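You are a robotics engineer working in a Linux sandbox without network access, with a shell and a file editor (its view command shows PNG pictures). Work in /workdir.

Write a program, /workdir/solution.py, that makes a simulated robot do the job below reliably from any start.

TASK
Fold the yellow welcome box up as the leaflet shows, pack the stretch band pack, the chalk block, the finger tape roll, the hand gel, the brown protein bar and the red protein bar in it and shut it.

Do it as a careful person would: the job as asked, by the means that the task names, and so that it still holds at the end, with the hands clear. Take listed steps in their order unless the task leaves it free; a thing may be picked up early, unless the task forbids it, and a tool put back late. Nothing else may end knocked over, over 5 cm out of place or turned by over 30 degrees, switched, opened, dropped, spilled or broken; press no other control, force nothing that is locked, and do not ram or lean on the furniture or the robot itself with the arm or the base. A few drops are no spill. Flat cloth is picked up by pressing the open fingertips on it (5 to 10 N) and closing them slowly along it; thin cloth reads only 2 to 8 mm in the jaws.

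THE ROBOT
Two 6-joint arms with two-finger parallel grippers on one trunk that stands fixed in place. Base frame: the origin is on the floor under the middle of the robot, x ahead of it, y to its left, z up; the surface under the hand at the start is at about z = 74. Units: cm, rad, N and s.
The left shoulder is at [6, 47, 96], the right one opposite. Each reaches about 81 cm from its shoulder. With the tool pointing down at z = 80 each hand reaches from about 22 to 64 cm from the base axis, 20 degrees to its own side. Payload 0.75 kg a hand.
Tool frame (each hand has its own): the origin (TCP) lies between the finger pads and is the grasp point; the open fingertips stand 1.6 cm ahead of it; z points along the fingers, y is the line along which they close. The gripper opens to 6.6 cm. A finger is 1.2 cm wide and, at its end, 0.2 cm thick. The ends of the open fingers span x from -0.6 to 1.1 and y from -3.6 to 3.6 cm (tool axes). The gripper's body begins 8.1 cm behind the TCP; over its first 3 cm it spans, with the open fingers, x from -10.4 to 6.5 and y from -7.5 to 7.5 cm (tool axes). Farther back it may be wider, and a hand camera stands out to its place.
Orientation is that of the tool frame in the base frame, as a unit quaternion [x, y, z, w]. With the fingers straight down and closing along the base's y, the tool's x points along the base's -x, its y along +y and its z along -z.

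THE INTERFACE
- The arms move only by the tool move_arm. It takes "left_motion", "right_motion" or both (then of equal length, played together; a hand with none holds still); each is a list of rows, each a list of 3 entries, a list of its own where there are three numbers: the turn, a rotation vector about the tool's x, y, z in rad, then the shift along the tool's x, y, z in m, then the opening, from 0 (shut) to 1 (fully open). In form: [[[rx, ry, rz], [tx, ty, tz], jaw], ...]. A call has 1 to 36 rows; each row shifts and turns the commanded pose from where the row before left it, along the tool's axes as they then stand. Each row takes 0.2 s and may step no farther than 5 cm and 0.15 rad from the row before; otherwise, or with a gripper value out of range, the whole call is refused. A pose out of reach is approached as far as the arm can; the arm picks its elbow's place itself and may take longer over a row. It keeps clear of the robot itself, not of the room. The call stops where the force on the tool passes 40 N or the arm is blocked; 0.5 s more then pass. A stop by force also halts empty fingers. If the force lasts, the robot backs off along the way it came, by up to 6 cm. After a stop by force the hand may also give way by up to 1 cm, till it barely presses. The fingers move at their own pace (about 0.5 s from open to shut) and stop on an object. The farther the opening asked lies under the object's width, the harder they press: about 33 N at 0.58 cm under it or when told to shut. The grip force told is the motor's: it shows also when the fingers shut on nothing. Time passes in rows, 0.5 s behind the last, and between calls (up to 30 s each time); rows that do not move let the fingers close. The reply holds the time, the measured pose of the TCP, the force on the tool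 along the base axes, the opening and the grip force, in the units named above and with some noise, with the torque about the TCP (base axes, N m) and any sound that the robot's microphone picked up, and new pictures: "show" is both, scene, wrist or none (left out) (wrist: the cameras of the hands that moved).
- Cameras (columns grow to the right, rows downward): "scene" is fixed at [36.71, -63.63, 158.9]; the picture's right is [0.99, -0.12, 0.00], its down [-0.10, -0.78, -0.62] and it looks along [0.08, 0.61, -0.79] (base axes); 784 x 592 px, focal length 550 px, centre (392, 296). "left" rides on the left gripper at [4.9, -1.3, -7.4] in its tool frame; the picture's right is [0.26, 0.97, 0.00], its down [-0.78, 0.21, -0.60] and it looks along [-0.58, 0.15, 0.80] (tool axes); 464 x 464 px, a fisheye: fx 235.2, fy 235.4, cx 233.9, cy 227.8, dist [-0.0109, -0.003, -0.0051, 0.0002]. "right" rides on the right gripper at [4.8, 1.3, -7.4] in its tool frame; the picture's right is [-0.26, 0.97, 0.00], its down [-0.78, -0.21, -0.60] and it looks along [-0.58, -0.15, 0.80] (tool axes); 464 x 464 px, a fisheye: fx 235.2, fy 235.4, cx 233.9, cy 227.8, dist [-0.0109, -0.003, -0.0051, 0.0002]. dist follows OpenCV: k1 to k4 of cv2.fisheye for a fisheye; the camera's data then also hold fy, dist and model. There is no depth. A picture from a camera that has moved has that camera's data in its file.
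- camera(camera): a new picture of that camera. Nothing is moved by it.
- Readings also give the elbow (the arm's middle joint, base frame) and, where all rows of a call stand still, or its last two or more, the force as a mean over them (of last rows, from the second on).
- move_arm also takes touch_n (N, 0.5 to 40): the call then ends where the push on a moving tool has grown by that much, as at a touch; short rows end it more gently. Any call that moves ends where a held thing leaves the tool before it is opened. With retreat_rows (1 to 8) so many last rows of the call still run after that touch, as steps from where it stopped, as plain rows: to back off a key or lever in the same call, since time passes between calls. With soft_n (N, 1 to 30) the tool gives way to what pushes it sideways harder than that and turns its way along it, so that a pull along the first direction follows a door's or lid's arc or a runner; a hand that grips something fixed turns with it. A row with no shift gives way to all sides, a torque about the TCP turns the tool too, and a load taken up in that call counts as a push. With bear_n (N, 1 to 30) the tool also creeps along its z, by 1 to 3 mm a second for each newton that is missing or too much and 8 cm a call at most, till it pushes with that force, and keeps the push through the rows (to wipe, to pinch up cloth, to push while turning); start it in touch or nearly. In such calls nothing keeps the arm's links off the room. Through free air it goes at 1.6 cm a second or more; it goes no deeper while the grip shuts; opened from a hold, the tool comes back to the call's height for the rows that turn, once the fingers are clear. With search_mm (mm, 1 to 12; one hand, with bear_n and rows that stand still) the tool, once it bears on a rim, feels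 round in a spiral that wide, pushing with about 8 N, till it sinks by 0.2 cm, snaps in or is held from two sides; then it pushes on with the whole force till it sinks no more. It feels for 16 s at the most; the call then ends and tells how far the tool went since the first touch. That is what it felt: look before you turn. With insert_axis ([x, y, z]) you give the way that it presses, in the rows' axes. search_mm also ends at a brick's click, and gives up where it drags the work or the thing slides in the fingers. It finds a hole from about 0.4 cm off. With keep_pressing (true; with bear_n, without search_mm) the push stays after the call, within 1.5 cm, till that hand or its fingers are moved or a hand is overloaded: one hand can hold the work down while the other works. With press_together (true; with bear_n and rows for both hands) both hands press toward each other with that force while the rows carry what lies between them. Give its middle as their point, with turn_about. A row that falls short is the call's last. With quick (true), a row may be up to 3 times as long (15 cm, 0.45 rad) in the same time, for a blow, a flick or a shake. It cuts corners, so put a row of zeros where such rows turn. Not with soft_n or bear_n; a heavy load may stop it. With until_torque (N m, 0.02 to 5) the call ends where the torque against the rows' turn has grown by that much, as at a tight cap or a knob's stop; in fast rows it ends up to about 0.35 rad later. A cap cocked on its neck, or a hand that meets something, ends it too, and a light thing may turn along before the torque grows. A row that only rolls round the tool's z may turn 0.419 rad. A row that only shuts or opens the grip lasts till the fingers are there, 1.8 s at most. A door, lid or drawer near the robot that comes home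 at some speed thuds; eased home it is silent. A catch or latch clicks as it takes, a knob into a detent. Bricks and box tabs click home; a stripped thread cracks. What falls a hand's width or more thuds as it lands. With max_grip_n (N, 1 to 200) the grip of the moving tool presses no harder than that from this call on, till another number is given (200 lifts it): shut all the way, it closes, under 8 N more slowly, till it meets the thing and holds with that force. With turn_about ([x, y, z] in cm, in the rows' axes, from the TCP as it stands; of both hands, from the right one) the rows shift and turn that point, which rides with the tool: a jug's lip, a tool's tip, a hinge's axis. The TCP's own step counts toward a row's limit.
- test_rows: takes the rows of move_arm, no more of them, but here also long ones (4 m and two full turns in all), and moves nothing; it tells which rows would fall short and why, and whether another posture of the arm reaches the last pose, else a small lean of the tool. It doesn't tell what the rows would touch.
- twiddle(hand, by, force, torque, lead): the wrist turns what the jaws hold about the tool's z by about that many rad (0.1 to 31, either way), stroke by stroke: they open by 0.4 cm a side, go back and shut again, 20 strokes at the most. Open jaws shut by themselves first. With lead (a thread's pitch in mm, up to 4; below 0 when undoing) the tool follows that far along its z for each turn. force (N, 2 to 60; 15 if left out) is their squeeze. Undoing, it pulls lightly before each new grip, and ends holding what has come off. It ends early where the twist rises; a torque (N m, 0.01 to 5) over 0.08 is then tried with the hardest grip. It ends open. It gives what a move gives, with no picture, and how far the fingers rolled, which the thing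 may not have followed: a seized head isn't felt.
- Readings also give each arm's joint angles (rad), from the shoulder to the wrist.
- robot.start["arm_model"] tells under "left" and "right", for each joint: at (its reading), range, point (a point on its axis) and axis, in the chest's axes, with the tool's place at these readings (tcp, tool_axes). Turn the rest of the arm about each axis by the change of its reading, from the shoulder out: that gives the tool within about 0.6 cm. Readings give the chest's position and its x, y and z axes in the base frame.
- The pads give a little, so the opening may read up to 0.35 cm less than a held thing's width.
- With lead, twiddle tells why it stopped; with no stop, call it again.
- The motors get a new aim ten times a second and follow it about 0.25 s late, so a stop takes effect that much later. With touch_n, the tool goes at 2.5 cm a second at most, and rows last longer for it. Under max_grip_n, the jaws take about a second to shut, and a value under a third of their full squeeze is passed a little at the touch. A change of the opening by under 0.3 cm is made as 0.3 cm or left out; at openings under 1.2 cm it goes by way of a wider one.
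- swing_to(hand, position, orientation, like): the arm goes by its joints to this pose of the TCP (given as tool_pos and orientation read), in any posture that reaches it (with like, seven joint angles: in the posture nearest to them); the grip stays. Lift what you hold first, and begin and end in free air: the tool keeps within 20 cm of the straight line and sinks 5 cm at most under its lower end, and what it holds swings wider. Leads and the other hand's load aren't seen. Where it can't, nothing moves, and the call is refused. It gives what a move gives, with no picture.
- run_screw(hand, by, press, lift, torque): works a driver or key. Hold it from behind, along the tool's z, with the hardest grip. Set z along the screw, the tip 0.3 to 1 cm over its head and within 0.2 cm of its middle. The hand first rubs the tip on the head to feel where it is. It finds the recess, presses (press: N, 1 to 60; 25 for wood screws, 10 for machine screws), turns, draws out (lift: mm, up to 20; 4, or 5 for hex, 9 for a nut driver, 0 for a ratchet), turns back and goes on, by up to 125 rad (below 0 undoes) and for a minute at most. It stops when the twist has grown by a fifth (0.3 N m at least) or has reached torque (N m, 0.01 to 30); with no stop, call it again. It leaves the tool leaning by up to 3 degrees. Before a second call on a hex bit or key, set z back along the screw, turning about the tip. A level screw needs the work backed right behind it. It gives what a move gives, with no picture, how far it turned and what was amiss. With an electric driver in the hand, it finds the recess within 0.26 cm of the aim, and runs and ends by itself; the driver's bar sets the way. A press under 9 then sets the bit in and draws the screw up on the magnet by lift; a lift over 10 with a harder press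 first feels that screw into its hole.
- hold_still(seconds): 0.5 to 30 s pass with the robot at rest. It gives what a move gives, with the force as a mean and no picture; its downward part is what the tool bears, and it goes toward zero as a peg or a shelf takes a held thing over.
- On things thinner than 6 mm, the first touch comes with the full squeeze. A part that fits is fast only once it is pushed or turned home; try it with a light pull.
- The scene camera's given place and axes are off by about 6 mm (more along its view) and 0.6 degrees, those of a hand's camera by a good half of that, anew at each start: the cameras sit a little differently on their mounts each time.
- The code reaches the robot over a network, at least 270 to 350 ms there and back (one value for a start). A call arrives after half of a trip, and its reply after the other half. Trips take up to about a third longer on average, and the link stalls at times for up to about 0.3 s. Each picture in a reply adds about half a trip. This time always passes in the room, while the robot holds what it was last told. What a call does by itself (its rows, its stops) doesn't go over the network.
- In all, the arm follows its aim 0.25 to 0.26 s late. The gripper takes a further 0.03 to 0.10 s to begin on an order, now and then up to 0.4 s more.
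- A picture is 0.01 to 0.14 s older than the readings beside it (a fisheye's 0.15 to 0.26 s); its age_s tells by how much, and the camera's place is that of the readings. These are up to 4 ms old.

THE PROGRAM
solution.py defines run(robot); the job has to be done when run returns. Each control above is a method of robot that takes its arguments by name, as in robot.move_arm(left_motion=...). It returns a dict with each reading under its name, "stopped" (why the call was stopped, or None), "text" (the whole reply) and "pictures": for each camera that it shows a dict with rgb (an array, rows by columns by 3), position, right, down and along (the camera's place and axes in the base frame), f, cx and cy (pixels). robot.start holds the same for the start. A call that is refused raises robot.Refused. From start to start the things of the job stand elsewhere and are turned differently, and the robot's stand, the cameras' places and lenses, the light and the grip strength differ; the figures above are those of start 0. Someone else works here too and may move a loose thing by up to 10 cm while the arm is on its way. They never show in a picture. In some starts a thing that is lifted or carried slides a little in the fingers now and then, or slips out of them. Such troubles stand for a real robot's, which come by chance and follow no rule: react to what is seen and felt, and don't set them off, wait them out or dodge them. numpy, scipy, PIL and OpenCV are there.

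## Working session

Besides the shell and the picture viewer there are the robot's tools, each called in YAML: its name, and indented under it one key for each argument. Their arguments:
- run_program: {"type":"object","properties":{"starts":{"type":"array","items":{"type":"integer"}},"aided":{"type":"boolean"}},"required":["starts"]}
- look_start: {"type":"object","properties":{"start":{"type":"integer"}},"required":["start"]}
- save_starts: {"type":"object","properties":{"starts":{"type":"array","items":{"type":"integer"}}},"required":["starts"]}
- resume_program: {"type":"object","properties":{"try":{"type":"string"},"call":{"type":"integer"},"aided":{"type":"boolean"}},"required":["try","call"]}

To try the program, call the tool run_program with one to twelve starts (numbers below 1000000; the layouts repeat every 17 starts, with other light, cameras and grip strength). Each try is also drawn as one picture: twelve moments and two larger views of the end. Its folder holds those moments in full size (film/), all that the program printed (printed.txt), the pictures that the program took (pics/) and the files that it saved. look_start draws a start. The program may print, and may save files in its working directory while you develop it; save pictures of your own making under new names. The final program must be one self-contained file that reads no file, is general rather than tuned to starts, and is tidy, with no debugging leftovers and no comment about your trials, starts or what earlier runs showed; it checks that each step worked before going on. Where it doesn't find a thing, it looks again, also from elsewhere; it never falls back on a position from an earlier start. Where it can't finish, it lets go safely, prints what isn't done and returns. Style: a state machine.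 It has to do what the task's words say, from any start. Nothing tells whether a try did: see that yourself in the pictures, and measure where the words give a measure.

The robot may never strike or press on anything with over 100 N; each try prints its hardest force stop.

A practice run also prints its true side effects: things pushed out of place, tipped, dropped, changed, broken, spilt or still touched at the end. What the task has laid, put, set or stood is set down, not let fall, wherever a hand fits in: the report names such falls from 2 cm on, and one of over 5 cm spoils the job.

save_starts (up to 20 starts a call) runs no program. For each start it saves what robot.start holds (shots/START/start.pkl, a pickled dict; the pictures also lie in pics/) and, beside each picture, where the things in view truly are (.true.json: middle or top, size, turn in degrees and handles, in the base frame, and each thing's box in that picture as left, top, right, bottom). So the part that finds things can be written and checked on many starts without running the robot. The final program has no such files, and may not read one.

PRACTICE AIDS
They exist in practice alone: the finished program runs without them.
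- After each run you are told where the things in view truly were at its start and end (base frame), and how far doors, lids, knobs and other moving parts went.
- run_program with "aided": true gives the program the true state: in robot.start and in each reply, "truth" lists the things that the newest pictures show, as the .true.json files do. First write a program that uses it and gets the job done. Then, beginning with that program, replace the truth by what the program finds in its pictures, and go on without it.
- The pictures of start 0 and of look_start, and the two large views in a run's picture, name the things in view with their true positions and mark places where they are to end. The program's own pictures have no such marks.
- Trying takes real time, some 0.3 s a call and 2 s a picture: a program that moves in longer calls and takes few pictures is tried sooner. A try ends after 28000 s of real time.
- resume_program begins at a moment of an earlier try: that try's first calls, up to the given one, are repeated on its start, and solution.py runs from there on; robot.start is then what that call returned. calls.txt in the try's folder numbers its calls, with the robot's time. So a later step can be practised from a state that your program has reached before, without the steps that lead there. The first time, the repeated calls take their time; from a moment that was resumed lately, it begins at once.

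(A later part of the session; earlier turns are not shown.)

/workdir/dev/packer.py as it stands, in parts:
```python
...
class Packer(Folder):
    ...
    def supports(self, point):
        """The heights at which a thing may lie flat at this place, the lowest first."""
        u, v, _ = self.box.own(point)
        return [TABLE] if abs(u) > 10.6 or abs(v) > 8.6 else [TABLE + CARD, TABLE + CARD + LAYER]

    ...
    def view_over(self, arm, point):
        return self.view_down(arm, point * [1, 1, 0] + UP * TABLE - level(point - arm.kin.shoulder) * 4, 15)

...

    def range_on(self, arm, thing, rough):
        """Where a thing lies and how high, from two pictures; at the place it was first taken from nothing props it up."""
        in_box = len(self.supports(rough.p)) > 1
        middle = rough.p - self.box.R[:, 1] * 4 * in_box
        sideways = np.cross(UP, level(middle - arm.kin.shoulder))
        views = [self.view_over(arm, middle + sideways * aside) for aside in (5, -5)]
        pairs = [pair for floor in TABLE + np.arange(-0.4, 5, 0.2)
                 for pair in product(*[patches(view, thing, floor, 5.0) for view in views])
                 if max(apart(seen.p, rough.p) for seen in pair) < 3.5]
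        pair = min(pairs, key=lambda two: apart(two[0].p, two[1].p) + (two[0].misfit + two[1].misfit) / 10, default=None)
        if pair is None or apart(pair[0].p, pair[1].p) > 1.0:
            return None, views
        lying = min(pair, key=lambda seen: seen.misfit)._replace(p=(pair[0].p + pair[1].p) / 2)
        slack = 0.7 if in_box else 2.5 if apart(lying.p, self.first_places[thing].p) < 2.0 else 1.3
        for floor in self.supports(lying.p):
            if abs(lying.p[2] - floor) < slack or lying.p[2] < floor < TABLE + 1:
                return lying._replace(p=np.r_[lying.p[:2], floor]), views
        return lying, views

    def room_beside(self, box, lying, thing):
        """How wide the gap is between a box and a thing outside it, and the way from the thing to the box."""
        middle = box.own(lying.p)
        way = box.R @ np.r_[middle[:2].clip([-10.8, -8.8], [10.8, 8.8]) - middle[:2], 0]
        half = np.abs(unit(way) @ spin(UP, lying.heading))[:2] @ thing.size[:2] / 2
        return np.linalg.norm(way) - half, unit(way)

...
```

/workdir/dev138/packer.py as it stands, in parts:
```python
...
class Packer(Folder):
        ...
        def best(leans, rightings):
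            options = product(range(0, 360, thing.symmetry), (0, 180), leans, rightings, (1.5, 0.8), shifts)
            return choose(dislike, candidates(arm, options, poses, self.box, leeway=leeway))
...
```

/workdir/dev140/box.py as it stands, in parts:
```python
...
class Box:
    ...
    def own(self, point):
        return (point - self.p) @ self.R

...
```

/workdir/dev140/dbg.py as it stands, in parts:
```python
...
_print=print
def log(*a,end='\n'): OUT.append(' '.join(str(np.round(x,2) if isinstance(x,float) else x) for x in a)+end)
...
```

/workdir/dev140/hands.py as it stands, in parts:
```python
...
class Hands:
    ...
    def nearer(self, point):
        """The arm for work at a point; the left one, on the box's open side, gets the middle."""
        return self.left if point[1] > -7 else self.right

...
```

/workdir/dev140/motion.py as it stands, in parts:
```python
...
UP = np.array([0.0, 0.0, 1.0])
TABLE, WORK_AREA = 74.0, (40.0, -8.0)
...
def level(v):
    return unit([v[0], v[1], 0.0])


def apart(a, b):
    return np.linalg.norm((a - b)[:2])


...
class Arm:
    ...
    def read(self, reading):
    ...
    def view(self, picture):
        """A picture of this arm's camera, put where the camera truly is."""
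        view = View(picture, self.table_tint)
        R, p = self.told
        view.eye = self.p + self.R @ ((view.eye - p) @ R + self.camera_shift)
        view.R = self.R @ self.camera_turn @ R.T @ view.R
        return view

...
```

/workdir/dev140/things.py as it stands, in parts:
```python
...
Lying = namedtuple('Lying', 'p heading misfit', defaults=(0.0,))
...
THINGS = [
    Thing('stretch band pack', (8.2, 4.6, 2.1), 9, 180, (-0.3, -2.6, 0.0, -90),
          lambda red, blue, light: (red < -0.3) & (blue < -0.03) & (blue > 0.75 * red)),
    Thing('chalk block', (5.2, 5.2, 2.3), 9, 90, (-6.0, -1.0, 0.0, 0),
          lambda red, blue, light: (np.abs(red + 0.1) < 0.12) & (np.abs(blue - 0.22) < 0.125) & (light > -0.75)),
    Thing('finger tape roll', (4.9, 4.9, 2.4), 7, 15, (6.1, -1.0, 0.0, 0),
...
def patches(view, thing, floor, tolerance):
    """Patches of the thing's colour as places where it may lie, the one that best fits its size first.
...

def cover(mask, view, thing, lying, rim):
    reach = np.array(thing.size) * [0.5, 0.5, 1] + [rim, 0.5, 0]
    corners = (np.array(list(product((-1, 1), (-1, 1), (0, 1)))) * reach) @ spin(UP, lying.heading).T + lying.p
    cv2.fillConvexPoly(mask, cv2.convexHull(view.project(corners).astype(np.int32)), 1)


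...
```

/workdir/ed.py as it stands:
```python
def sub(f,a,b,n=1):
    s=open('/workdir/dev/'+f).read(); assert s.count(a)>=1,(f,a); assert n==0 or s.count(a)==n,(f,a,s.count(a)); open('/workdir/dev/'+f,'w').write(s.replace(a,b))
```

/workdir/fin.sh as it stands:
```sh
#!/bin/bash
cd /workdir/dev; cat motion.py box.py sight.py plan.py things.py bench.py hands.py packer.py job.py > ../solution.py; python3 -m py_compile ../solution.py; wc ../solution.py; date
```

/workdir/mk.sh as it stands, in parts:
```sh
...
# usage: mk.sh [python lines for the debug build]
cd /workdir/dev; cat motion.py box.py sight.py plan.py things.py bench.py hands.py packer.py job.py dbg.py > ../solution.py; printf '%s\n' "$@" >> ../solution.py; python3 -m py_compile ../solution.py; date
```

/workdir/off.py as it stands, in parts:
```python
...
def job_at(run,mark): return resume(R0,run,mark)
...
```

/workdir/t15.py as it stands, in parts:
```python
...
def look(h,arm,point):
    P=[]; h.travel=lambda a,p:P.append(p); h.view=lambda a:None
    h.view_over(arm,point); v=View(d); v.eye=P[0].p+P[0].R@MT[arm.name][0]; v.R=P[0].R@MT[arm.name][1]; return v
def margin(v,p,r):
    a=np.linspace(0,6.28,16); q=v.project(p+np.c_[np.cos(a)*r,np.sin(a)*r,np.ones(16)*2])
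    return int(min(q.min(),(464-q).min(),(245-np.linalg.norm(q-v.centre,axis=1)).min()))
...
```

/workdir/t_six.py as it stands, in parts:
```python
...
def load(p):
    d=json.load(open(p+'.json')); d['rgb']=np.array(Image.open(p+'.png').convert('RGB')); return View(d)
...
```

View /workdir/v/a.png

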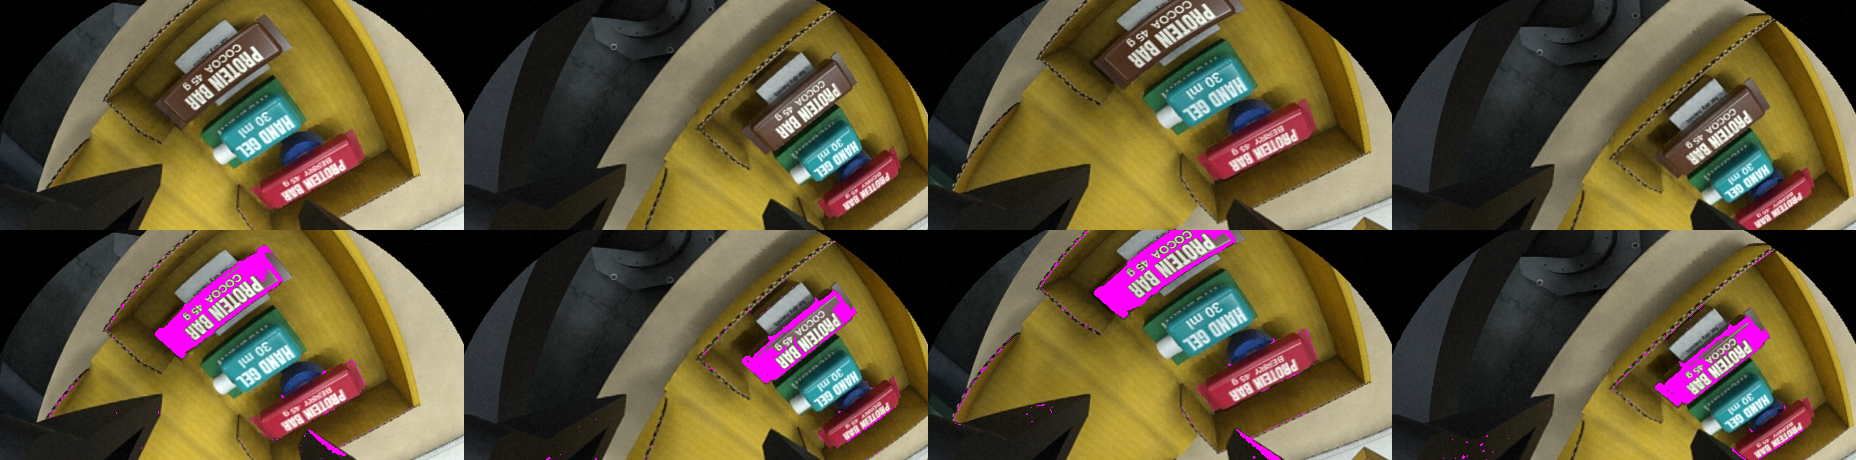

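```bash
cd /workdir && python3 - <<'E'
exec(open('ed.py').read())
s=open('dev/packer.py').read()
a=s.index('    def range_on('); b=s.index('    def room_beside(')
sub('packer.py',s[a:b],'''    def range_on(self, arm, thing, rough):
        """Where a thing lies and how high; at the place it was first taken from, nothing props it up."""
        in_box = len(self.supports(rough.p)) > 1
        middle = rough.p - self.box.R[:, 1] * np.clip(self.box.own(rough.p)[1], 0, 4) * in_box
        inward = level(arm.kin.shoulder - middle)
        views = [self.view_over(arm, middle + np.cross(UP, inward) * aside + inward * back)
                 for aside, back in ((-5, 0), (-5, 3.5), (5, 3.5), (5, 0))]
        lying = triangulate((views[:2], views[2:]), thing, rough)
        if lying is None:
            return None, views
        slack = 0.8 if in_box else 2.5 if apart(lying.p, self.first_places[thing].p) < 2.0 else 1.3
        for floor in self.supports(lying.p):
            if abs(lying.p[2] - floor) < slack or lying.p[2] < floor < TABLE + 1:
                return lying._replace(p=np.r_[lying.p[:2], floor]), views
        return lying, views

''')
sub('things.py','''def cover(mask''','''def triangulate(sides, thing, rough):
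    """The place and height, near a rough place, on which a picture from one side and one from the other agree best."""
    def sightings(views, floor):
        return [seen for view in views for seen in patches(view, thing, floor, 5.0) if apart(seen.p, rough.p) < 3.5]
    pairs = [(a, b) for floor in TABLE + np.arange(-0.4, 5, 0.2)
             for a, b in product(*[sightings(views, floor) for views in sides]) if apart(a.p, b.p) < 1.0]
    if not pairs:
        return None
    a, b = min(pairs, key=lambda pair: apart(pair[0].p, pair[1].p) + (pair[0].misfit + pair[1].misfit) / 6)
    return min(a, b, key=lambda seen: seen.misfit)._replace(p=(a.p + b.p) / 2)


def cover(mask''')
E
cat > t17.py <<'E'
exec(open('off.py').read())
job=job_at('141_start240','pack5'); h=job.hands
L=pickle.load(open('/workdir/runs/143_start240/log.pkl','rb'))
def view_n(n):
    r=[r for r in L[1:] if r['n']==n][0]; h.left.read(r); return h.left.view(r['pictures']['left'])
for k,n,p in ((4,414,(33,19.3)),(5,422,(35.2,31.1)),(1,430,(34.5,2.3)),(2,438,(46.4,2.5)),(3,446,(40.4,0.5)),(4,500,(34.9,1.8)),(5,508,(46.4,2.2))):
    V=[view_n(n+i) for i in (0,4,2,6)]; t0=time.process_time()
    _print(THINGS[k].name,p,triangulate((V[:2],V[2:]),THINGS[k],Lying(np.array([*p,75.]),0)),round(time.process_time()-t0,2))
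exec(open('t15.py').read().split('for h,pts in')[0].split('\n',1)[1])
for h,pts in ((sq,[(34,22),(28,28),(28,15),(27,-2),(33,-3),(62,33),(62,22),(66,28),(41,3),(41,9),(34,9),(48,9),(35,0),(47,0),(58,12)]),(co,[(68.1,33.4),(60,25),(39,-74),(29,-65),(64,-9.6),(31,-4),(44,-4),(52,-18)])):
    for x,y in pts:
        p=np.array([x,y,TABLE]); arm=h.nearer(p); inb=len(h.supports(p))>1; mid=p-h.box.R[:,1]*np.clip(h.box.own(p)[1],0,4)*inb; inw=level(arm.kin.shoulder-mid)
        try: _print((x,y),arm.name,[margin(look(h,arm,mid+np.cross(UP,inw)*s+inw*b),p,5.2) for s,b in ((-5, 0), (-5, 3.5), (5, 3.5), (5, 0))])
        except OutOfReach: _print((x,y),'OOR')
E
python3 t17.py
```

```text
brown protein bar (33, 19.3) Lying(p=array([32.83, 19.64, 74.8 ]), heading=21.312973022460938, misfit=np.float64(0.7773795053994315)) 0.19
red protein bar (35.2, 31.1) Lying(p=array([35.1, 31.3, 74. ]), heading=14.758042335510254, misfit=np.float64(0.2775467807332407)) 0.15
chalk block (34.5, 2.3) Lying(p=array([34.69,  2.56, 75.2 ]), heading=0.44346919655799866, misfit=np.float64(0.4767016793655703)) 0.28
finger tape roll (46.4, 2.5) Lying(p=array([46.48,  2.76, 74.8 ]), heading=37.71394348144531, misfit=np.float64(0.42282515715124913)) 0.14
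hand gel (40.4, 0.5) Lying(p=array([40.55,  1.45, 76.4 ]), heading=89.66769409179688, misfit=np.float64(0.3145395985613263)) 0.19
brown protein bar (34.9, 1.8) Lying(p=array([35.03,  2.13, 76.8 ]), heading=88.73404693603516, misfit=np.float64(0.43220592848282635)) 0.17
red protein bar (46.4, 2.2) Lying(p=array([46.54,  2.41, 76.8 ]), heading=89.39888000488281, misfit=np.float64(0.3927731659112893)) 0.13
(34, 22) left [32, 70, 98, 62]
(28, 28) left [30, 66, 95, 60]
(28, 15) left [31, 69, 98, 62]
(27, -2) left [33, 72, 100, 64]
(33, -3) left [35, 73, 101, 65]
(62, 33) left [35, 73, 101, 65]
(62, 22) left [8, 72, 102, 39]
(66, 28) left [-4, 61, 90, 27]
(41, 3) left [33, 72, 102, 64]
(41, 9) left [7, 45, 61, 26]
(34, 9) left [3, 41, 59, 24]
(48, 9) left [-1, 50, 62, 16]
(35, 0) left [34, 72, 101, 64]
(47, 0) left [8, 72, 102, 39]
(58, 12) left [-3, 61, 90, 27]
(68.1, 33.4) left [-2, 61, 90, 27]
(60, 25) left [33, 72, 101, 64]
(39, -74) right [130, 175, 69, 18]
(29, -65) right [21, 82, 64, 28]
(64, -9.6) right [60, 54, 23, 29]
(31, -4) left [34, 73, 101, 64]
(44, -4) left [-3, 60, 90, 27]
(52, -18) right [63, 100, 71, 32]
```

```bash
cd /workdir && python3 - <<'E'
exec(open('ed.py').read())
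sub('packer.py','''        slack = 0.8 if in_box else''','''        slack = 1.0 if in_box else''')
sub('packer.py','''            if abs(lying.p[2] - floor) < slack or lying.p[2] < floor < TABLE + 1:
''','''            if lying.p[2] < floor + slack and (lying.p[2] > floor - 0.7 or floor < TABLE + 1):
''')
E
./mk.sh "RESUME=('141_start240','pack5')" "DROPS.update(bro=[4],red=[7])" "def SCRIPT(job):
    h=job.hands; t=THINGS[4]; BASE[0]=403
    for a in h.rig.arms:
        a.read(h.rig.reply); a.command=a.told; a.lost=True; a.load=np.zeros(6); a.rebase()
    h.left.jaw=0.0
    ly=Lying(np.array([33.8,21.6,74.0]),15,0.5); h.first_places[t]=ly; pose=grasp_pose(ly,0,10,4.6); h.last_held[t]=pose.p; h.set_down=(h.left,t,pose)
    h.box=flat_box(40.7,3.3,0,h.box.folds)
    job.recover(); job.run()
_tri=triangulate
def triangulate(*a):
    r=_tri(*a); log(N(),'  raw',r and np.round(r.p,2)); return r"
```

```text
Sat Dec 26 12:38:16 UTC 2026
```

resume_program:
  try: "140_start240"
  call: 403
  aided: true

```text
start 240: the program ran to its end; ended at 1360 s after 190 calls; force stops 0; side effects: none; picture: runs/144_start240/film.png
truly, at the start (base frame, cm): yellow welcome box middle [42.3, -2.7, 74.1], turned -162.0 degrees; stretch band pack middle [48.1, 33.9, 75.0], turned -21.0 degrees; yellow welcome box inside top [42.3, -2.8, 74.3], turned -162.0 degrees; chalk block middle [46.2, 24.3, 75.1], turned -89.0 degrees; finger tape roll middle [62.1, 32.2, 75.2], turned -65.0 degrees; hand gel middle [55.4, 22.6, 75.0], turned -15.0 degrees; brown protein bar middle [33.9, 21.5, 74.9], turned 15.0 degrees; red protein bar middle [35.2, 31.1, 74.9], turned 14.0 degrees; yellow welcome box right side middle [29.5, -6.8, 74.1], turned to 0.0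 degrees (shut 90.0, open 0.0); yellow welcome box front wall middle [38.8, 8.2, 74.1], turned to -0.0 degrees (shut 90.0, open 0.0); yellow welcome box right front ear middle [26.1, 3.9, 74.1], turned to -0.0 degrees (shut 90.0, open 0.0); yellow welcome box wall top middle [37.8, 11.1, 74.1], turned to -0.0 degrees (shut 90.0, open 0.0); yellow welcome box inner wall middle [36.9, 14.0, 74.1], turned to -0.0 degrees (shut 90.0, open 0.0); yellow welcome box back wall middle [45.8, -13.6, 74.1], turned to -0.0 degrees (shut 90.0, open 0.0); yellow welcome box right back ear middle [33.0, -17.5, 74.1], turned to 0.0 degrees (shut 90.0, open 0.0); yellow welcome box left side middle [55.1, 1.4, 74.1], turned to 0.0 degrees (shut 90.0, open 0.0)
truly, at the end (base frame, cm): yellow welcome box middle [40.4, 4.1, 74.1], turned 179.0 degrees; yellow welcome box inside top [40.4, 3.9, 74.3], turned 179.0 degrees; yellow welcome box wall top middle [40.6, 12.5, 79.7], turned to 84.4 degrees (shut 90.0, open 0.0); yellow welcome box front wall middle [40.6, 12.8, 76.9], turned to 89.5 degrees (shut 90.0, open 0.0); star collar middle [45.5, 46.0, 74.9], turned -56.0 degrees; yellow welcome box inner wall middle [40.6, 12.1, 77.0], turned to 94.9 degrees (shut 90.0, open 0.0); dumbbell bar middle [36.5, 52.0, 76.1], turned 89.0 degrees; yellow welcome box lid flap middle [40.5, 11.6, 76.7], turned to 85.4 degrees (shut 90.0, open 0.0); small yellow plate middle [56.5, 40.5, 78.6], turned 0.0 degrees; medium green plate middle [56.5, 44.9, 79.6], turned 0.0 degrees; large red plate middle [56.5, 49.3, 80.3], turned 0.0 degrees; yellow welcome box right side middle [29.8, 4.3, 76.9], turned to 90.0 degrees (shut 90.0, open 0.0); yellow welcome box right lid wing middle [30.2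, 3.8, 77.2], turned to 90.8 degrees (shut 90.0, open 0.0); yellow welcome box lid middle [40.4, 3.4, 79.3], turned to 94.4 degrees (shut 90.0, open 0.0); yellow welcome box back wall middle [40.2, -4.7, 76.9], turned to 87.9 degrees (shut 90.0, open 0.0); yellow welcome box left side middle [51.0, 3.9, 76.9], turned to 90.6 degrees (shut 90.0, open 0.0)
truly, parts that move: yellow welcome box right side turns from 90 (shut) to 0 (open) degrees: 0 at the start, 0 to 90 on the way, 90 at the end; yellow welcome box front wall turns from 90 (shut) to 0 (open) degrees: -0 at the start, -0 to 89.8 on the way, 89.5 at the end; yellow welcome box right front ear turns from 90 (shut) to 0 (open) degrees: -0 at the start, -0 to 89.6 on the way, 89.6 at the end; yellow welcome box wall top turns from 90 (shut) to 0 (open) degrees: -0 at the start, -0 to 84.5 on the way, 84.4 at the end; yellow welcome box inner wall turns from 90 (shut) to 0 (open) degrees: -0 at the start, -0 to 94.9 on the way, 94.9 at the end; yellow welcome box back wall turns from 90 (shut) to 0 (open) degrees: -0 at the start, -0 to 90.4 on the way, 87.9 at the end; yellow welcome box right back ear turns from 90 (shut) to 0 (open) degrees: 0 at the start, 0 to 90 on the way, 89.5 at the end; yellow welcome box left side turns from 90 (shut) to 0 (open) degrees: 0 at the start, 0 to 90.6 on the way, 90.6 at the end
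#431 pack: DROPPED at v=4.0
#465 pack: the brown protein bar lay askew
#507 pack: DROPPED at v=7.0
#535 STOP stopped in row 2 (left hand): the held thing left the tool; the commanded pose is now the measured one
#535 pack: an arm was stopped: stopped in row 2 (left hand): the held thing left the tool; the commanded pose is now the measured one
#593 The box is folded, packed and shut.
```

```bash
cd /workdir && grep "raw\|  S \|!!\| P \|choose\|op [0-9.]* $" runs/144_start240/dbg.txt | grep -v "put_down\|let_go\|tuck_lid\|press_lid" | cut -c1-150; python3 - <<'E'
import pickle,cv2,numpy as np
L=pickle.load(open('/workdir/runs/144_start240/log.pkl','rb'))
ims=[]
for r in L[1:]:
    if 440<r['n']<456 or 516<r['n']<565:
        for k,p in (r.get('pictures') or {}).items():
            im=np.ascontiguousarray(np.array(p['rgb'])[...,::-1]); im=cv2.resize(im,(300,300))[:200]; cv2.putText(im,'%d'%(r['n']),(3,14),0,0.5,(255,255,255),1); ims.append(im)
while len(ims)%5: ims.append(ims[0]*0)
cv2.imwrite('/workdir/v/a.png',np.vstack([np.hstack(ims[i:i+5]) for i in range(0,len(ims),5)]))
E
```

```text
#422   raw [32.99 19.6  74.4 ]
#422   S brown  ([33.0, 19.6, 74.0], 21, 0.7) T ([33.0, 19.3, 74.9], 21.0, 0)
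#422   choose choose_grasp [0, 0, 10, 0, 1.5, np.float64(0.0)] [0.8] 0.7s
#428 pick_up l d [ 0.01 -0.08  0.07] F [-4.  2.  2.] op 4.56 
#429 pick_up l d [ 0.02 -0.11  0.05] F [-3.  3.  2.] op 4.56 
#430 pick_up l d [ 0.15 -0.06  0.  ] F [-3.  3.  2.] op 3.07 
!! #431 pack: DROPPED at v=4.0
#449   raw [33.87  7.86 78.8 ]
#449   S brown  ([33.9, 7.9, 78.8], 123, 0.9) T ([34.2, 7.1, 79.1], -52.0, 21)
#449   choose choose_grasp [180, 0, 10, 0, 1.5, np.float64(-1.9600000000000002)] [0.58] 0.6s
#456 pick_up l d [-0.03  0.03  0.12] F [-4.  4.  2.] op 4.56 
#457 pick_up l d [ 0.04 -0.    0.18] F [-0. -1.  3.] op 4.56 
#458 pick_up l d [0.03 0.02 0.14] F [-0. -1.  3.] op 3.22 
#458   choose lay_flat [0, 0] [3.35] 0.0s
#459 lay_flat l d [ 0.1  -0.05  0.04] F [ 0. -2. -5.] op 3.07 
!! #465 pack: the brown protein bar lay askew
#479   raw [36.56 22.56 74.6 ]
#479   S brown  ([36.6, 22.6, 74.0], 15, 0.6) T ([36.7, 22.3, 74.9], 15.0, 0)
#479   choose choose_grasp [0, 0, 10, 0, 1.5, np.float64(0.0)] [0.8] 0.7s
#484 pick_up l d [ 0.06 -0.06  0.07] F [-3.  3.  2.] op 4.59 
#485 pick_up l d [ 0.19 -0.18  0.17] F [-2.  2.  2.] op 4.59 
#486 pick_up l d [ 0.22 -0.18  0.14] F [-3.  2.  3.] op 3.07 
#495   P brown  True off [-0.1  0.1  3.4] yaw 89.0 tilt 0
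#499   choose choose_grasp [0, 0, 10, 0, 1.5, np.float64(0.0)] [0.9] 0.5s
#504 pick_up l d [ 0.12 -0.07  0.1 ] F [-4.  1.  3.] op 4.59 
#505 pick_up l d [ 0.26 -0.07  0.11] F [-3.  0.  3.] op 4.59 
#506 pick_up l d [ 0.4  -0.04  0.07] F [-2.  1.  2.] op 3.07 
!! #507 pack: DROPPED at v=7.0
#525   raw [44.41  9.66 78.8 ]
#525   S red pr ([44.4, 9.7, 78.8], 116, 2.1) T ([45.1, 8.8, 78.4], -45.0, 48)
#525   choose choose_grasp [180, 0, 15, 0, 1.5, np.float64(0.0)] [0.57] 0.6s
#532 pick_up l d [ 0.03 -0.1   0.01] F [-6.  4.  1.] op 4.56 
#533 pick_up l d [ 0.08 -0.18  0.27] F [ 1. -1.  3.] op 4.56 
#534 pick_up l d [0.41 0.26 0.21] F [-0.  1.  7.] op 3.04 
#534   choose lay_flat [0, 0] [5.4] 0.0s
!! #535 STOP stopped in row 2 (left hand): the held thing left the tool; the commanded pose is now the measured one
#535 lay_flat l d [0. 0. 0.] F [-2.  2.  0.] op 1.46 
!! #535 pack: an arm was stopped: stopped in row 2 (left hand): the held thing left the tool; the commanded pose is now the measured one
#553   raw [44.32  6.51 74.6 ]
#553   S red pr ([44.3, 6.5, 74.3], 180, 0.4) T ([44.2, 6.3, 75.2], -1.0, 180)
#553   choose choose_grasp [180, 0, 10, 0, 0.8, np.float64(0.0)] [-0.34] 0.8s
#560 pick_up l d [-0.15  0.01  0.03] F [-7.  8.  4.] op 3.88 
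#561 pick_up l d [ 0.02 -0.19  0.64] F [-8.  7. 11.] op 3.84 
#562 pick_up l d [ 0.   -0.11  0.08] F [-4.  4.  4.] op 3.07 
#571   P red pr True off [ 0.  -0.   3.5] yaw 90.0 tilt 180
!! #593 The box is folded, packed and shut.
```

View /workdir/v/a.png

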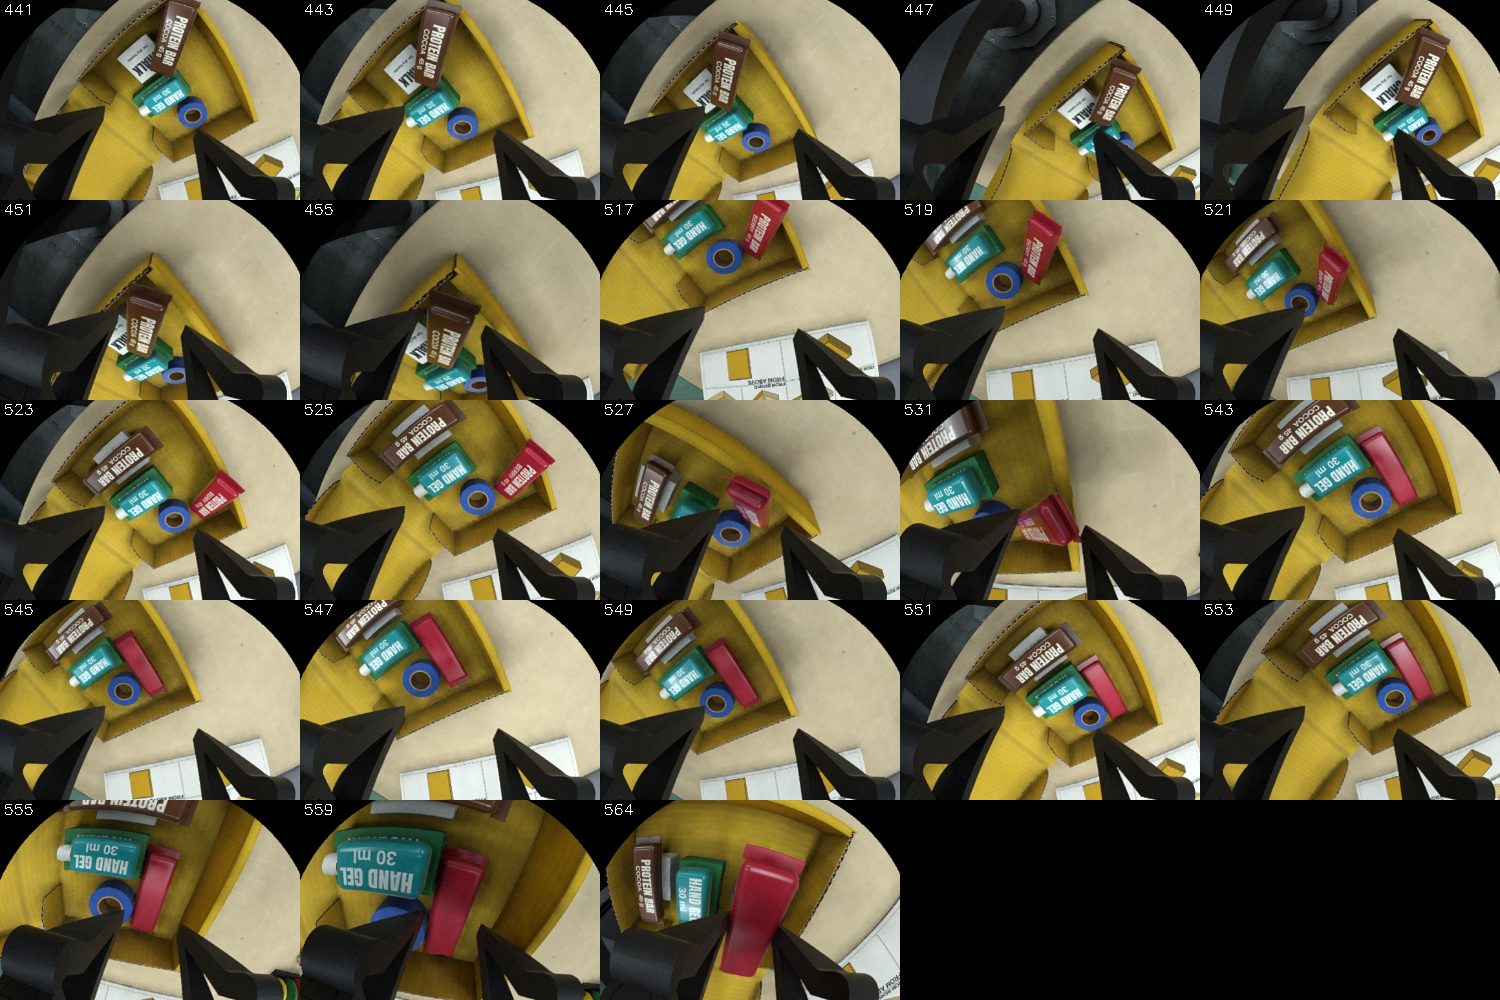

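```bash
cd /workdir && ./fin.sh && cp solution.py solution_145.py && rm -rf dev145 && cp -r dev dev145 && python3 unused.py 2>&1 | tail; grep -n "open(\|pickle\|truth\|#" solution.py | head; awk 'length>130' solution.py | wc -l; diff solution_140.py solution.py
```

```text
  2221  13276 110182 ../solution.py
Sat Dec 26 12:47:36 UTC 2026
unused def __call__
no self pressing
no self edge_pose
no self seen_again
no self room_beside
no self slide
0
943a944,955
> def triangulate(sides, thing, rough):
>     """The place and height, near a rough place, on which a picture from one side and one from the other agree best."""
>     def sightings(views, floor):
>         return [seen for view in views for seen in patches(view, thing, floor, 5.0) if apart(seen.p, rough.p) < 3.5]
>     pairs = [(a, b) for floor in TABLE + np.arange(-0.4, 5, 0.2)
>              for a, b in product(*[sightings(views, floor) for views in sides]) if apart(a.p, b.p) < 1.0]
>     if not pairs:
>         return None
>     a, b = min(pairs, key=lambda pair: apart(pair[0].p, pair[1].p) + (pair[0].misfit + pair[1].misfit) / 6)
>     return min(a, b, key=lambda seen: seen.misfit)._replace(p=(a.p + b.p) / 2)
> 
> 
1762,1769c1774,1781
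<         """Where a thing lies and how high, from two pictures."""
<         middle = rough.p - self.box.R[:, 1] * 4 * (len(self.supports(rough.p)) > 1)
<         views = [self.view_over(arm, middle + self.box.R[:, 0] * aside) for aside in (5, -5)]
<         pairs = [pair for floor in TABLE + np.arange(-0.4, 5, 0.2)
<                  for pair in product(*[patches(view, thing, floor, 5.0) for view in views])
<                  if max(apart(seen.p, rough.p) for seen in pair) < 3.5]
<         pair = min(pairs, key=lambda two: apart(two[0].p, two[1].p) + (two[0].misfit + two[1].misfit) / 10, default=None)
<         if pair is None or apart(pair[0].p, pair[1].p) > 1.0:
---
>         """Where a thing lies and how high; at the place it was first taken from, nothing props it up."""
>         in_box = len(self.supports(rough.p)) > 1
>         middle = rough.p - self.box.R[:, 1] * np.clip(self.box.own(rough.p)[1], 0, 4) * in_box
>         inward = level(arm.kin.shoulder - middle)
>         views = [self.view_over(arm, middle + np.cross(UP, inward) * aside + inward * back)
>                  for aside, back in ((-5, 0), (-5, 3.5), (5, 3.5), (5, 0))]
>         lying = triangulate((views[:2], views[2:]), thing, rough)
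>         if lying is None:
1771c1783
<         lying = min(pair, key=lambda seen: seen.misfit)._replace(p=(pair[0].p + pair[1].p) / 2)
---
>         slack = 1.0 if in_box else 2.5 if apart(lying.p, self.first_places[thing].p) < 2.0 else 1.3
1773c1785
<             if abs(lying.p[2] - floor) < 0.7 or lying.p[2] < floor < TABLE + 1:
---
>             if lying.p[2] < floor + slack and (lying.p[2] > floor - 0.7 or floor < TABLE + 1):
```

run_program:
  starts: [241,242,243,245,246,247,248,249,250,251,252,278]

```text
start 241: the program ran to its end; ended at 1108 s after 443 calls; force stops 0; side effects: none; picture: runs/145_start241/film.png
truly, at the start (base frame, cm): yellow welcome box middle [48.1, -2.6, 74.1], turned -173.0 degrees; stretch band pack middle [48.2, 34.0, 75.0], turned -4.0 degrees; yellow welcome box inside top [48.2, -2.8, 74.3], turned -173.0 degrees; chalk block middle [46.3, 25.7, 75.1], turned -90.0 degrees; finger tape roll middle [58.4, 33.1, 75.2], turned -111.0 degrees; hand gel middle [54.7, 25.3, 75.0], turned 11.0 degrees; brown protein bar middle [35.7, 26.8, 74.9], turned 11.0 degrees; red protein bar middle [36.2, 33.7, 74.9], turned -3.0 degrees; yellow welcome box right side middle [34.8, -4.3, 74.1], turned to 0.0 degrees (shut 90.0, open 0.0); star collar middle [45.5, 46.0, 74.9], turned -56.0 degrees; dumbbell bar middle [36.5, 52.0, 76.1], turned 89.0 degrees; yellow welcome box right front ear middle [33.4, 6.9, 74.1], turned to -0.0 degrees (shut 90.0, open 0.0); small yellow plate middle [56.5, 40.5, 78.6], turned 0.0 degrees; yellow welcome box inner wall middle [45.9, 14.8, 74.1], turned to -0.0 degrees (shut 90.0, open 0.0); medium green plate middle [56.5, 44.9, 79.6], turned 0.0 degrees; yellow welcome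 box right back ear middle [36.3, -15.5, 74.1], turned to 0.0 degrees (shut 90.0, open 0.0)
truly, at the end (base frame, cm): yellow welcome box inside top [40.5, 4.2, 74.3], turned -179.0 degrees; yellow welcome box wall top middle [40.4, 12.7, 79.7], turned to 84.5 degrees (shut 90.0, open 0.0); yellow welcome box front wall middle [40.4, 13.0, 76.9], turned to 89.5 degrees (shut 90.0, open 0.0); yellow welcome box inner wall middle [40.4, 12.3, 77.0], turned to 94.7 degrees (shut 90.0, open 0.0); dumbbell bar middle [36.5, 52.0, 76.1], turned 89.0 degrees; yellow welcome box lid flap middle [40.4, 11.9, 76.7], turned to 85.5 degrees (shut 90.0, open 0.0); small yellow plate middle [56.5, 40.5, 78.6], turned 0.0 degrees; medium green plate middle [56.5, 44.9, 79.6], turned 0.0 degrees; large red plate middle [56.5, 49.3, 80.3], turned 0.0 degrees; yellow welcome box right side middle [29.8, 4.2, 76.9], turned to 90.0 degrees (shut 90.0, open 0.0); yellow welcome box lid middle [40.5, 3.6, 79.3], turned to 94.3 degrees (shut 90.0, open 0.0); yellow welcome box right lid wing middle [30.3, 3.8, 77.2], turned to 90.9 degrees (shut 90.0, open 0.0); yellow welcome box back wall middle [40.6, -4.4, 76.9], turned to 87.9 degrees (shut 90.0, open 0.0); star collar middle [45.5, 57.0, 74.9], turned -90.0 degrees; large red plate middle [56.5, 53.7, 80.3], turned 0.0 degrees; yellow welcome box left side middle [51.1, 4.5, 76.9], turned to 89.8 degrees (shut 90.0, open 0.0)
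truly, parts that move: yellow welcome box right side turns from 90 (shut) to 0 (open) degrees: 0 at the start, 0 to 154.8 on the way, 90 at the end; yellow welcome box right front ear turns from 90 (shut) to 0 (open) degrees: -0 at the start, -58.3 to 149.4 on the way, 89.6 at the end; yellow welcome box inner wall turns from 90 (shut) to 0 (open) degrees: -0 at the start, -0 to 109.9 on the way, 94.7 at the end; yellow welcome box right back ear turns from 90 (shut) to 0 (open) degrees: 0 at the start, -58.2 to 148.1 on the way, 89.5 at the end; yellow welcome box right lid wing turns from 90 (shut) to 0 (open) degrees: 0 at the start, 0 to 154.3 on the way, 90.9 at the end; yellow welcome box lid turns from 90 (shut) to 0 (open) degrees: 0 at the start, -1 to 94.3 on the way, 94.3 at the end; yellow welcome box lid flap turns from 90 (shut) to 0 (open) degrees: 0 at the start, 0 to 120.9 on the way, 85.5 at the end; yellow welcome box back wall turns from 90 (shut) to 0 (open) degrees: -0 at the start, -0.1 to 90.4 on the way, 87.9 at the end
The box is folded, packed and shut.

start 242: the program ran to its end; ended at 1145 s after 481 calls; force stops 0; side effects: none; picture: runs/145_start242/film.png
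truly, at the start (base frame, cm): yellow welcome box middle [41.6, -0.7, 74.1], turned -153.0 degrees; stretch band pack middle [45.7, 34.3, 75.0], turned 7.0 degrees; yellow welcome box inside top [41.7, -0.9, 74.3], turned -153.0 degrees; chalk block middle [45.3, 26.7, 75.1], turned -86.0 degrees; finger tape roll middle [56.2, 34.0, 75.2], turned -110.0 degrees; hand gel middle [54.9, 24.8, 75.0], turned -5.0 degrees; brown protein bar middle [32.7, 25.2, 74.9], turned 7.0 degrees; red protein bar middle [34.0, 33.0, 74.9], turned -22.0 degrees; medium green plate middle [56.5, 44.9, 79.6], turned 0.0 degrees; large red plate middle [56.5, 49.3, 80.3], turned 0.0 degrees; star collar middle [45.5, 46.0, 74.9], turned -56.0 degrees; small yellow plate middle [56.5, 40.5, 78.6], turned 0.0 degrees; dumbbell bar middle [36.5, 52.0, 76.1], turned 89.0 degrees; large red plate middle [56.5, 53.7, 80.3], turned 0.0 degrees; star collar middle [45.5, 57.0, 74.9], turned -90.0 degrees; medium green plate middle [56.5, 58.1, 79.6], turned 0.0 degrees
truly, at the end (base frame, cm): yellow welcome box inside top [39.8, 3.9, 74.3], turned 179.0 degrees; yellow welcome box wall top middle [39.9, 12.4, 79.7], turned to 83.3 degrees (shut 90.0, open 0.0); yellow welcome box front wall middle [39.9, 12.8, 76.9], turned to 89.5 degrees (shut 90.0, open 0.0); dumbbell bar middle [36.5, 52.0, 76.1], turned 89.0 degrees; star collar middle [45.5, 46.0, 74.9], turned -56.0 degrees; yellow welcome box inner wall middle [39.9, 12.1, 77.0], turned to 95.9 degrees (shut 90.0, open 0.0); yellow welcome box lid flap middle [39.9, 11.6, 77.4], turned to 87.6 degrees (shut 90.0, open 0.0); small yellow plate middle [56.5, 40.5, 78.6], turned 0.0 degrees; medium green plate middle [56.5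, 44.9, 79.6], turned 0.0 degrees; large red plate middle [56.5, 49.3, 80.3], turned 0.0 degrees; yellow welcome box right lid wing middle [29.7, 3.8, 77.5], turned to 90.9 degrees (shut 90.0, open 0.0); yellow welcome box right side middle [29.2, 4.2, 76.9], turned to 89.9 degrees (shut 90.0, open 0.0); yellow welcome box lid middle [39.8, 3.4, 79.7], turned to 92.1 degrees (shut 90.0, open 0.0); yellow welcome box back wall middle [39.8, -4.7, 76.9], turned to 87.7 degrees (shut 90.0, open 0.0); star collar middle [45.5, 57.0, 74.9], turned -90.0 degrees; large red plate middle [56.5, 53.7, 80.3], turned 0.0 degrees
truly, parts that move: yellow welcome box right lid wing turns from 90 (shut) to 0 (open) degrees: 0 at the start, 0 to 154.4 on the way, 90.9 at the end; yellow welcome box right back ear turns from 90 (shut) to 0 (open) degrees: 0 at the start, -53.1 to 150.2 on the way, 89.5 at the end; yellow welcome box lid turns from 90 (shut) to 0 (open) degrees: 0 at the start, -1 to 92.1 on the way, 92.1 at the end; yellow welcome box front wall turns from 90 (shut) to 0 (open) degrees: -0 at the start, -0.1 to 90 on the way, 89.5 at the end; yellow welcome box back wall turns from 90 (shut) to 0 (open) degrees: -0 at the start, -0.2 to 90.4 on the way, 87.7 at the end; yellow welcome box left side turns from 90 (shut) to 0 (open) degrees: 0 at the start, 0 to 153.5 on the way, 90.6 at the end; yellow welcome box right side turns from 90 (shut) to 0 (open) degrees: 0 at the start, 0 to 153.2 on the way, 89.9 at the end; yellow welcome box wall top turns from 90 (shut) to 0 (open) degrees: -0 at the start, -0 to 97.3 on the way, 83.3 at the end
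The box is folded, packed and shut.

start 243: the program ran to its end; ended at 1159 s after 477 calls; force stops 0; side effects: none; picture: runs/145_start243/film.png
truly, at the start (base frame, cm): yellow welcome box middle [40.0, -4.3, 74.1], turned 168.0 degrees; stretch band pack middle [46.5, 35.3, 75.0], turned 10.0 degrees; yellow welcome box inside top [39.9, -4.4, 74.3], turned 168.0 degrees; chalk block middle [46.5, 26.7, 75.1], turned -87.0 degrees; finger tape roll middle [61.1, 31.6, 75.2], turned -87.0 degrees; brown protein bar middle [35.2, 24.2, 74.9], turned 15.0 degrees; red protein bar middle [34.9, 33.4, 74.9], turned 27.0 degrees; yellow welcome box right side middle [26.8, -1.6, 74.1], turned to 0.0 degrees (shut 90.0, open 0.0); yellow welcome box back wall middle [37.7, -15.5, 74.1], turned to -0.0 degrees (shut 90.0, open 0.0); yellow welcome box right back ear middle [24.6, -12.6, 74.1], turned to 0.0 degrees (shut 90.0, open 0.0); yellow welcome box front wall middle [42.3, 6.9, 74.1], turned to -0.0 degrees (shut 90.0, open 0.0); yellow welcome box right front ear middle [29.1, 9.4, 74.1], turned to -0.0 degrees (shut 90.0, open 0.0); yellow welcome box wall top middle [42.9, 10.0, 74.1], turned to -0.0 degrees (shut 90.0, open 0.0); yellow welcome box left side middle [53.1, -6.9, 74.1], turned to 0.0 degrees (shut 90.0, open 0.0); yellow welcome box inner wall middle [43.5, 12.9, 74.1], turned to -0.0 degrees (shut 90.0, open 0.0); dumbbell bar middle [36.5, 52.0, 76.1], turned 89.0 degrees
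truly, at the end (base frame, cm): yellow welcome box inside top [40.4, 4.3, 74.3], turned -179.0 degrees; yellow welcome box wall top middle [40.3, 12.8, 79.7], turned to 85.7 degrees (shut 90.0, open 0.0); yellow welcome box front wall middle [40.3, 13.1, 76.9], turned to 89.5 degrees (shut 90.0, open 0.0); star collar middle [45.5, 46.0, 74.9], turned -56.0 degrees; dumbbell bar middle [36.5, 52.0, 76.1], turned 89.0 degrees; yellow welcome box inner wall middle [40.3, 12.4, 77.0], turned to 94.3 degrees (shut 90.0, open 0.0); yellow welcome box lid flap middle [40.3, 12.0, 77.1], turned to 86.0 degrees (shut 90.0, open 0.0); small yellow plate middle [56.5, 40.5, 78.6], turned 0.0 degrees; medium green plate middle [56.5, 44.9, 79.6], turned 0.0 degrees; large red plate middle [56.5, 49.3, 80.3], turned 0.0 degrees; yellow welcome box right side middle [29.7, 4.3, 76.9], turned to 89.9 degrees (shut 90.0, open 0.0); yellow welcome box lid middle [40.4, 3.7, 79.5], turned to 93.1 degrees (shut 90.0, open 0.0); yellow welcome box right lid wing middle [30.2, 3.9, 77.4], turned to 90.5 degrees (shut 90.0, open 0.0); yellow welcome box back wall middle [40.5, -4.3, 76.9], turned to 87.8 degrees (shut 90.0, open 0.0); large red plate middle [56.5, 53.7, 80.3], turned 0.0 degrees; yellow welcome box left lid wing middle [50.6, 4.1, 77.4], turned to 91.1 degrees (shut 90.0, open 0.0)
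truly, parts that move: yellow welcome box right side turns from 90 (shut) to 0 (open) degrees: 0 at the start, 0 to 152.7 on the way, 89.9 at the end; yellow welcome box back wall turns from 90 (shut) to 0 (open) degrees: -0 at the start, -0.1 to 90.4 on the way, 87.8 at the end; yellow welcome box right back ear turns from 90 (shut) to 0 (open) degrees: 0 at the start, -51.3 to 150.8 on the way, 89.5 at the end; yellow welcome box front wall turns from 90 (shut) to 0 (open) degrees: -0 at the start, -0.1 to 90.4 on the way, 89.5 at the end; yellow welcome box right front ear turns from 90 (shut) to 0 (open) degrees: -0 at the start, -51.4 to 149.7 on the way, 89.6 at the end; yellow welcome box wall top turns from 90 (shut) to 0 (open) degrees: -0 at the start, -0 to 98.1 on the way, 85.7 at the end; yellow welcome box left side turns from 90 (shut) to 0 (open) degrees: 0 at the start, 0 to 148.4 on the way, 89.5 at the end; yellow welcome box inner wall turns from 90 (shut) to 0 (open) degrees: -0 at the start, -0 to 109.5 on the way, 94.3 at the end
pack: the red protein bar has moved
The box is folded, packed and shut.

start 245: the program ran to its end; ended at 1093 s after 446 calls; force stops 0; side effects: none; picture: runs/145_start245/film.png
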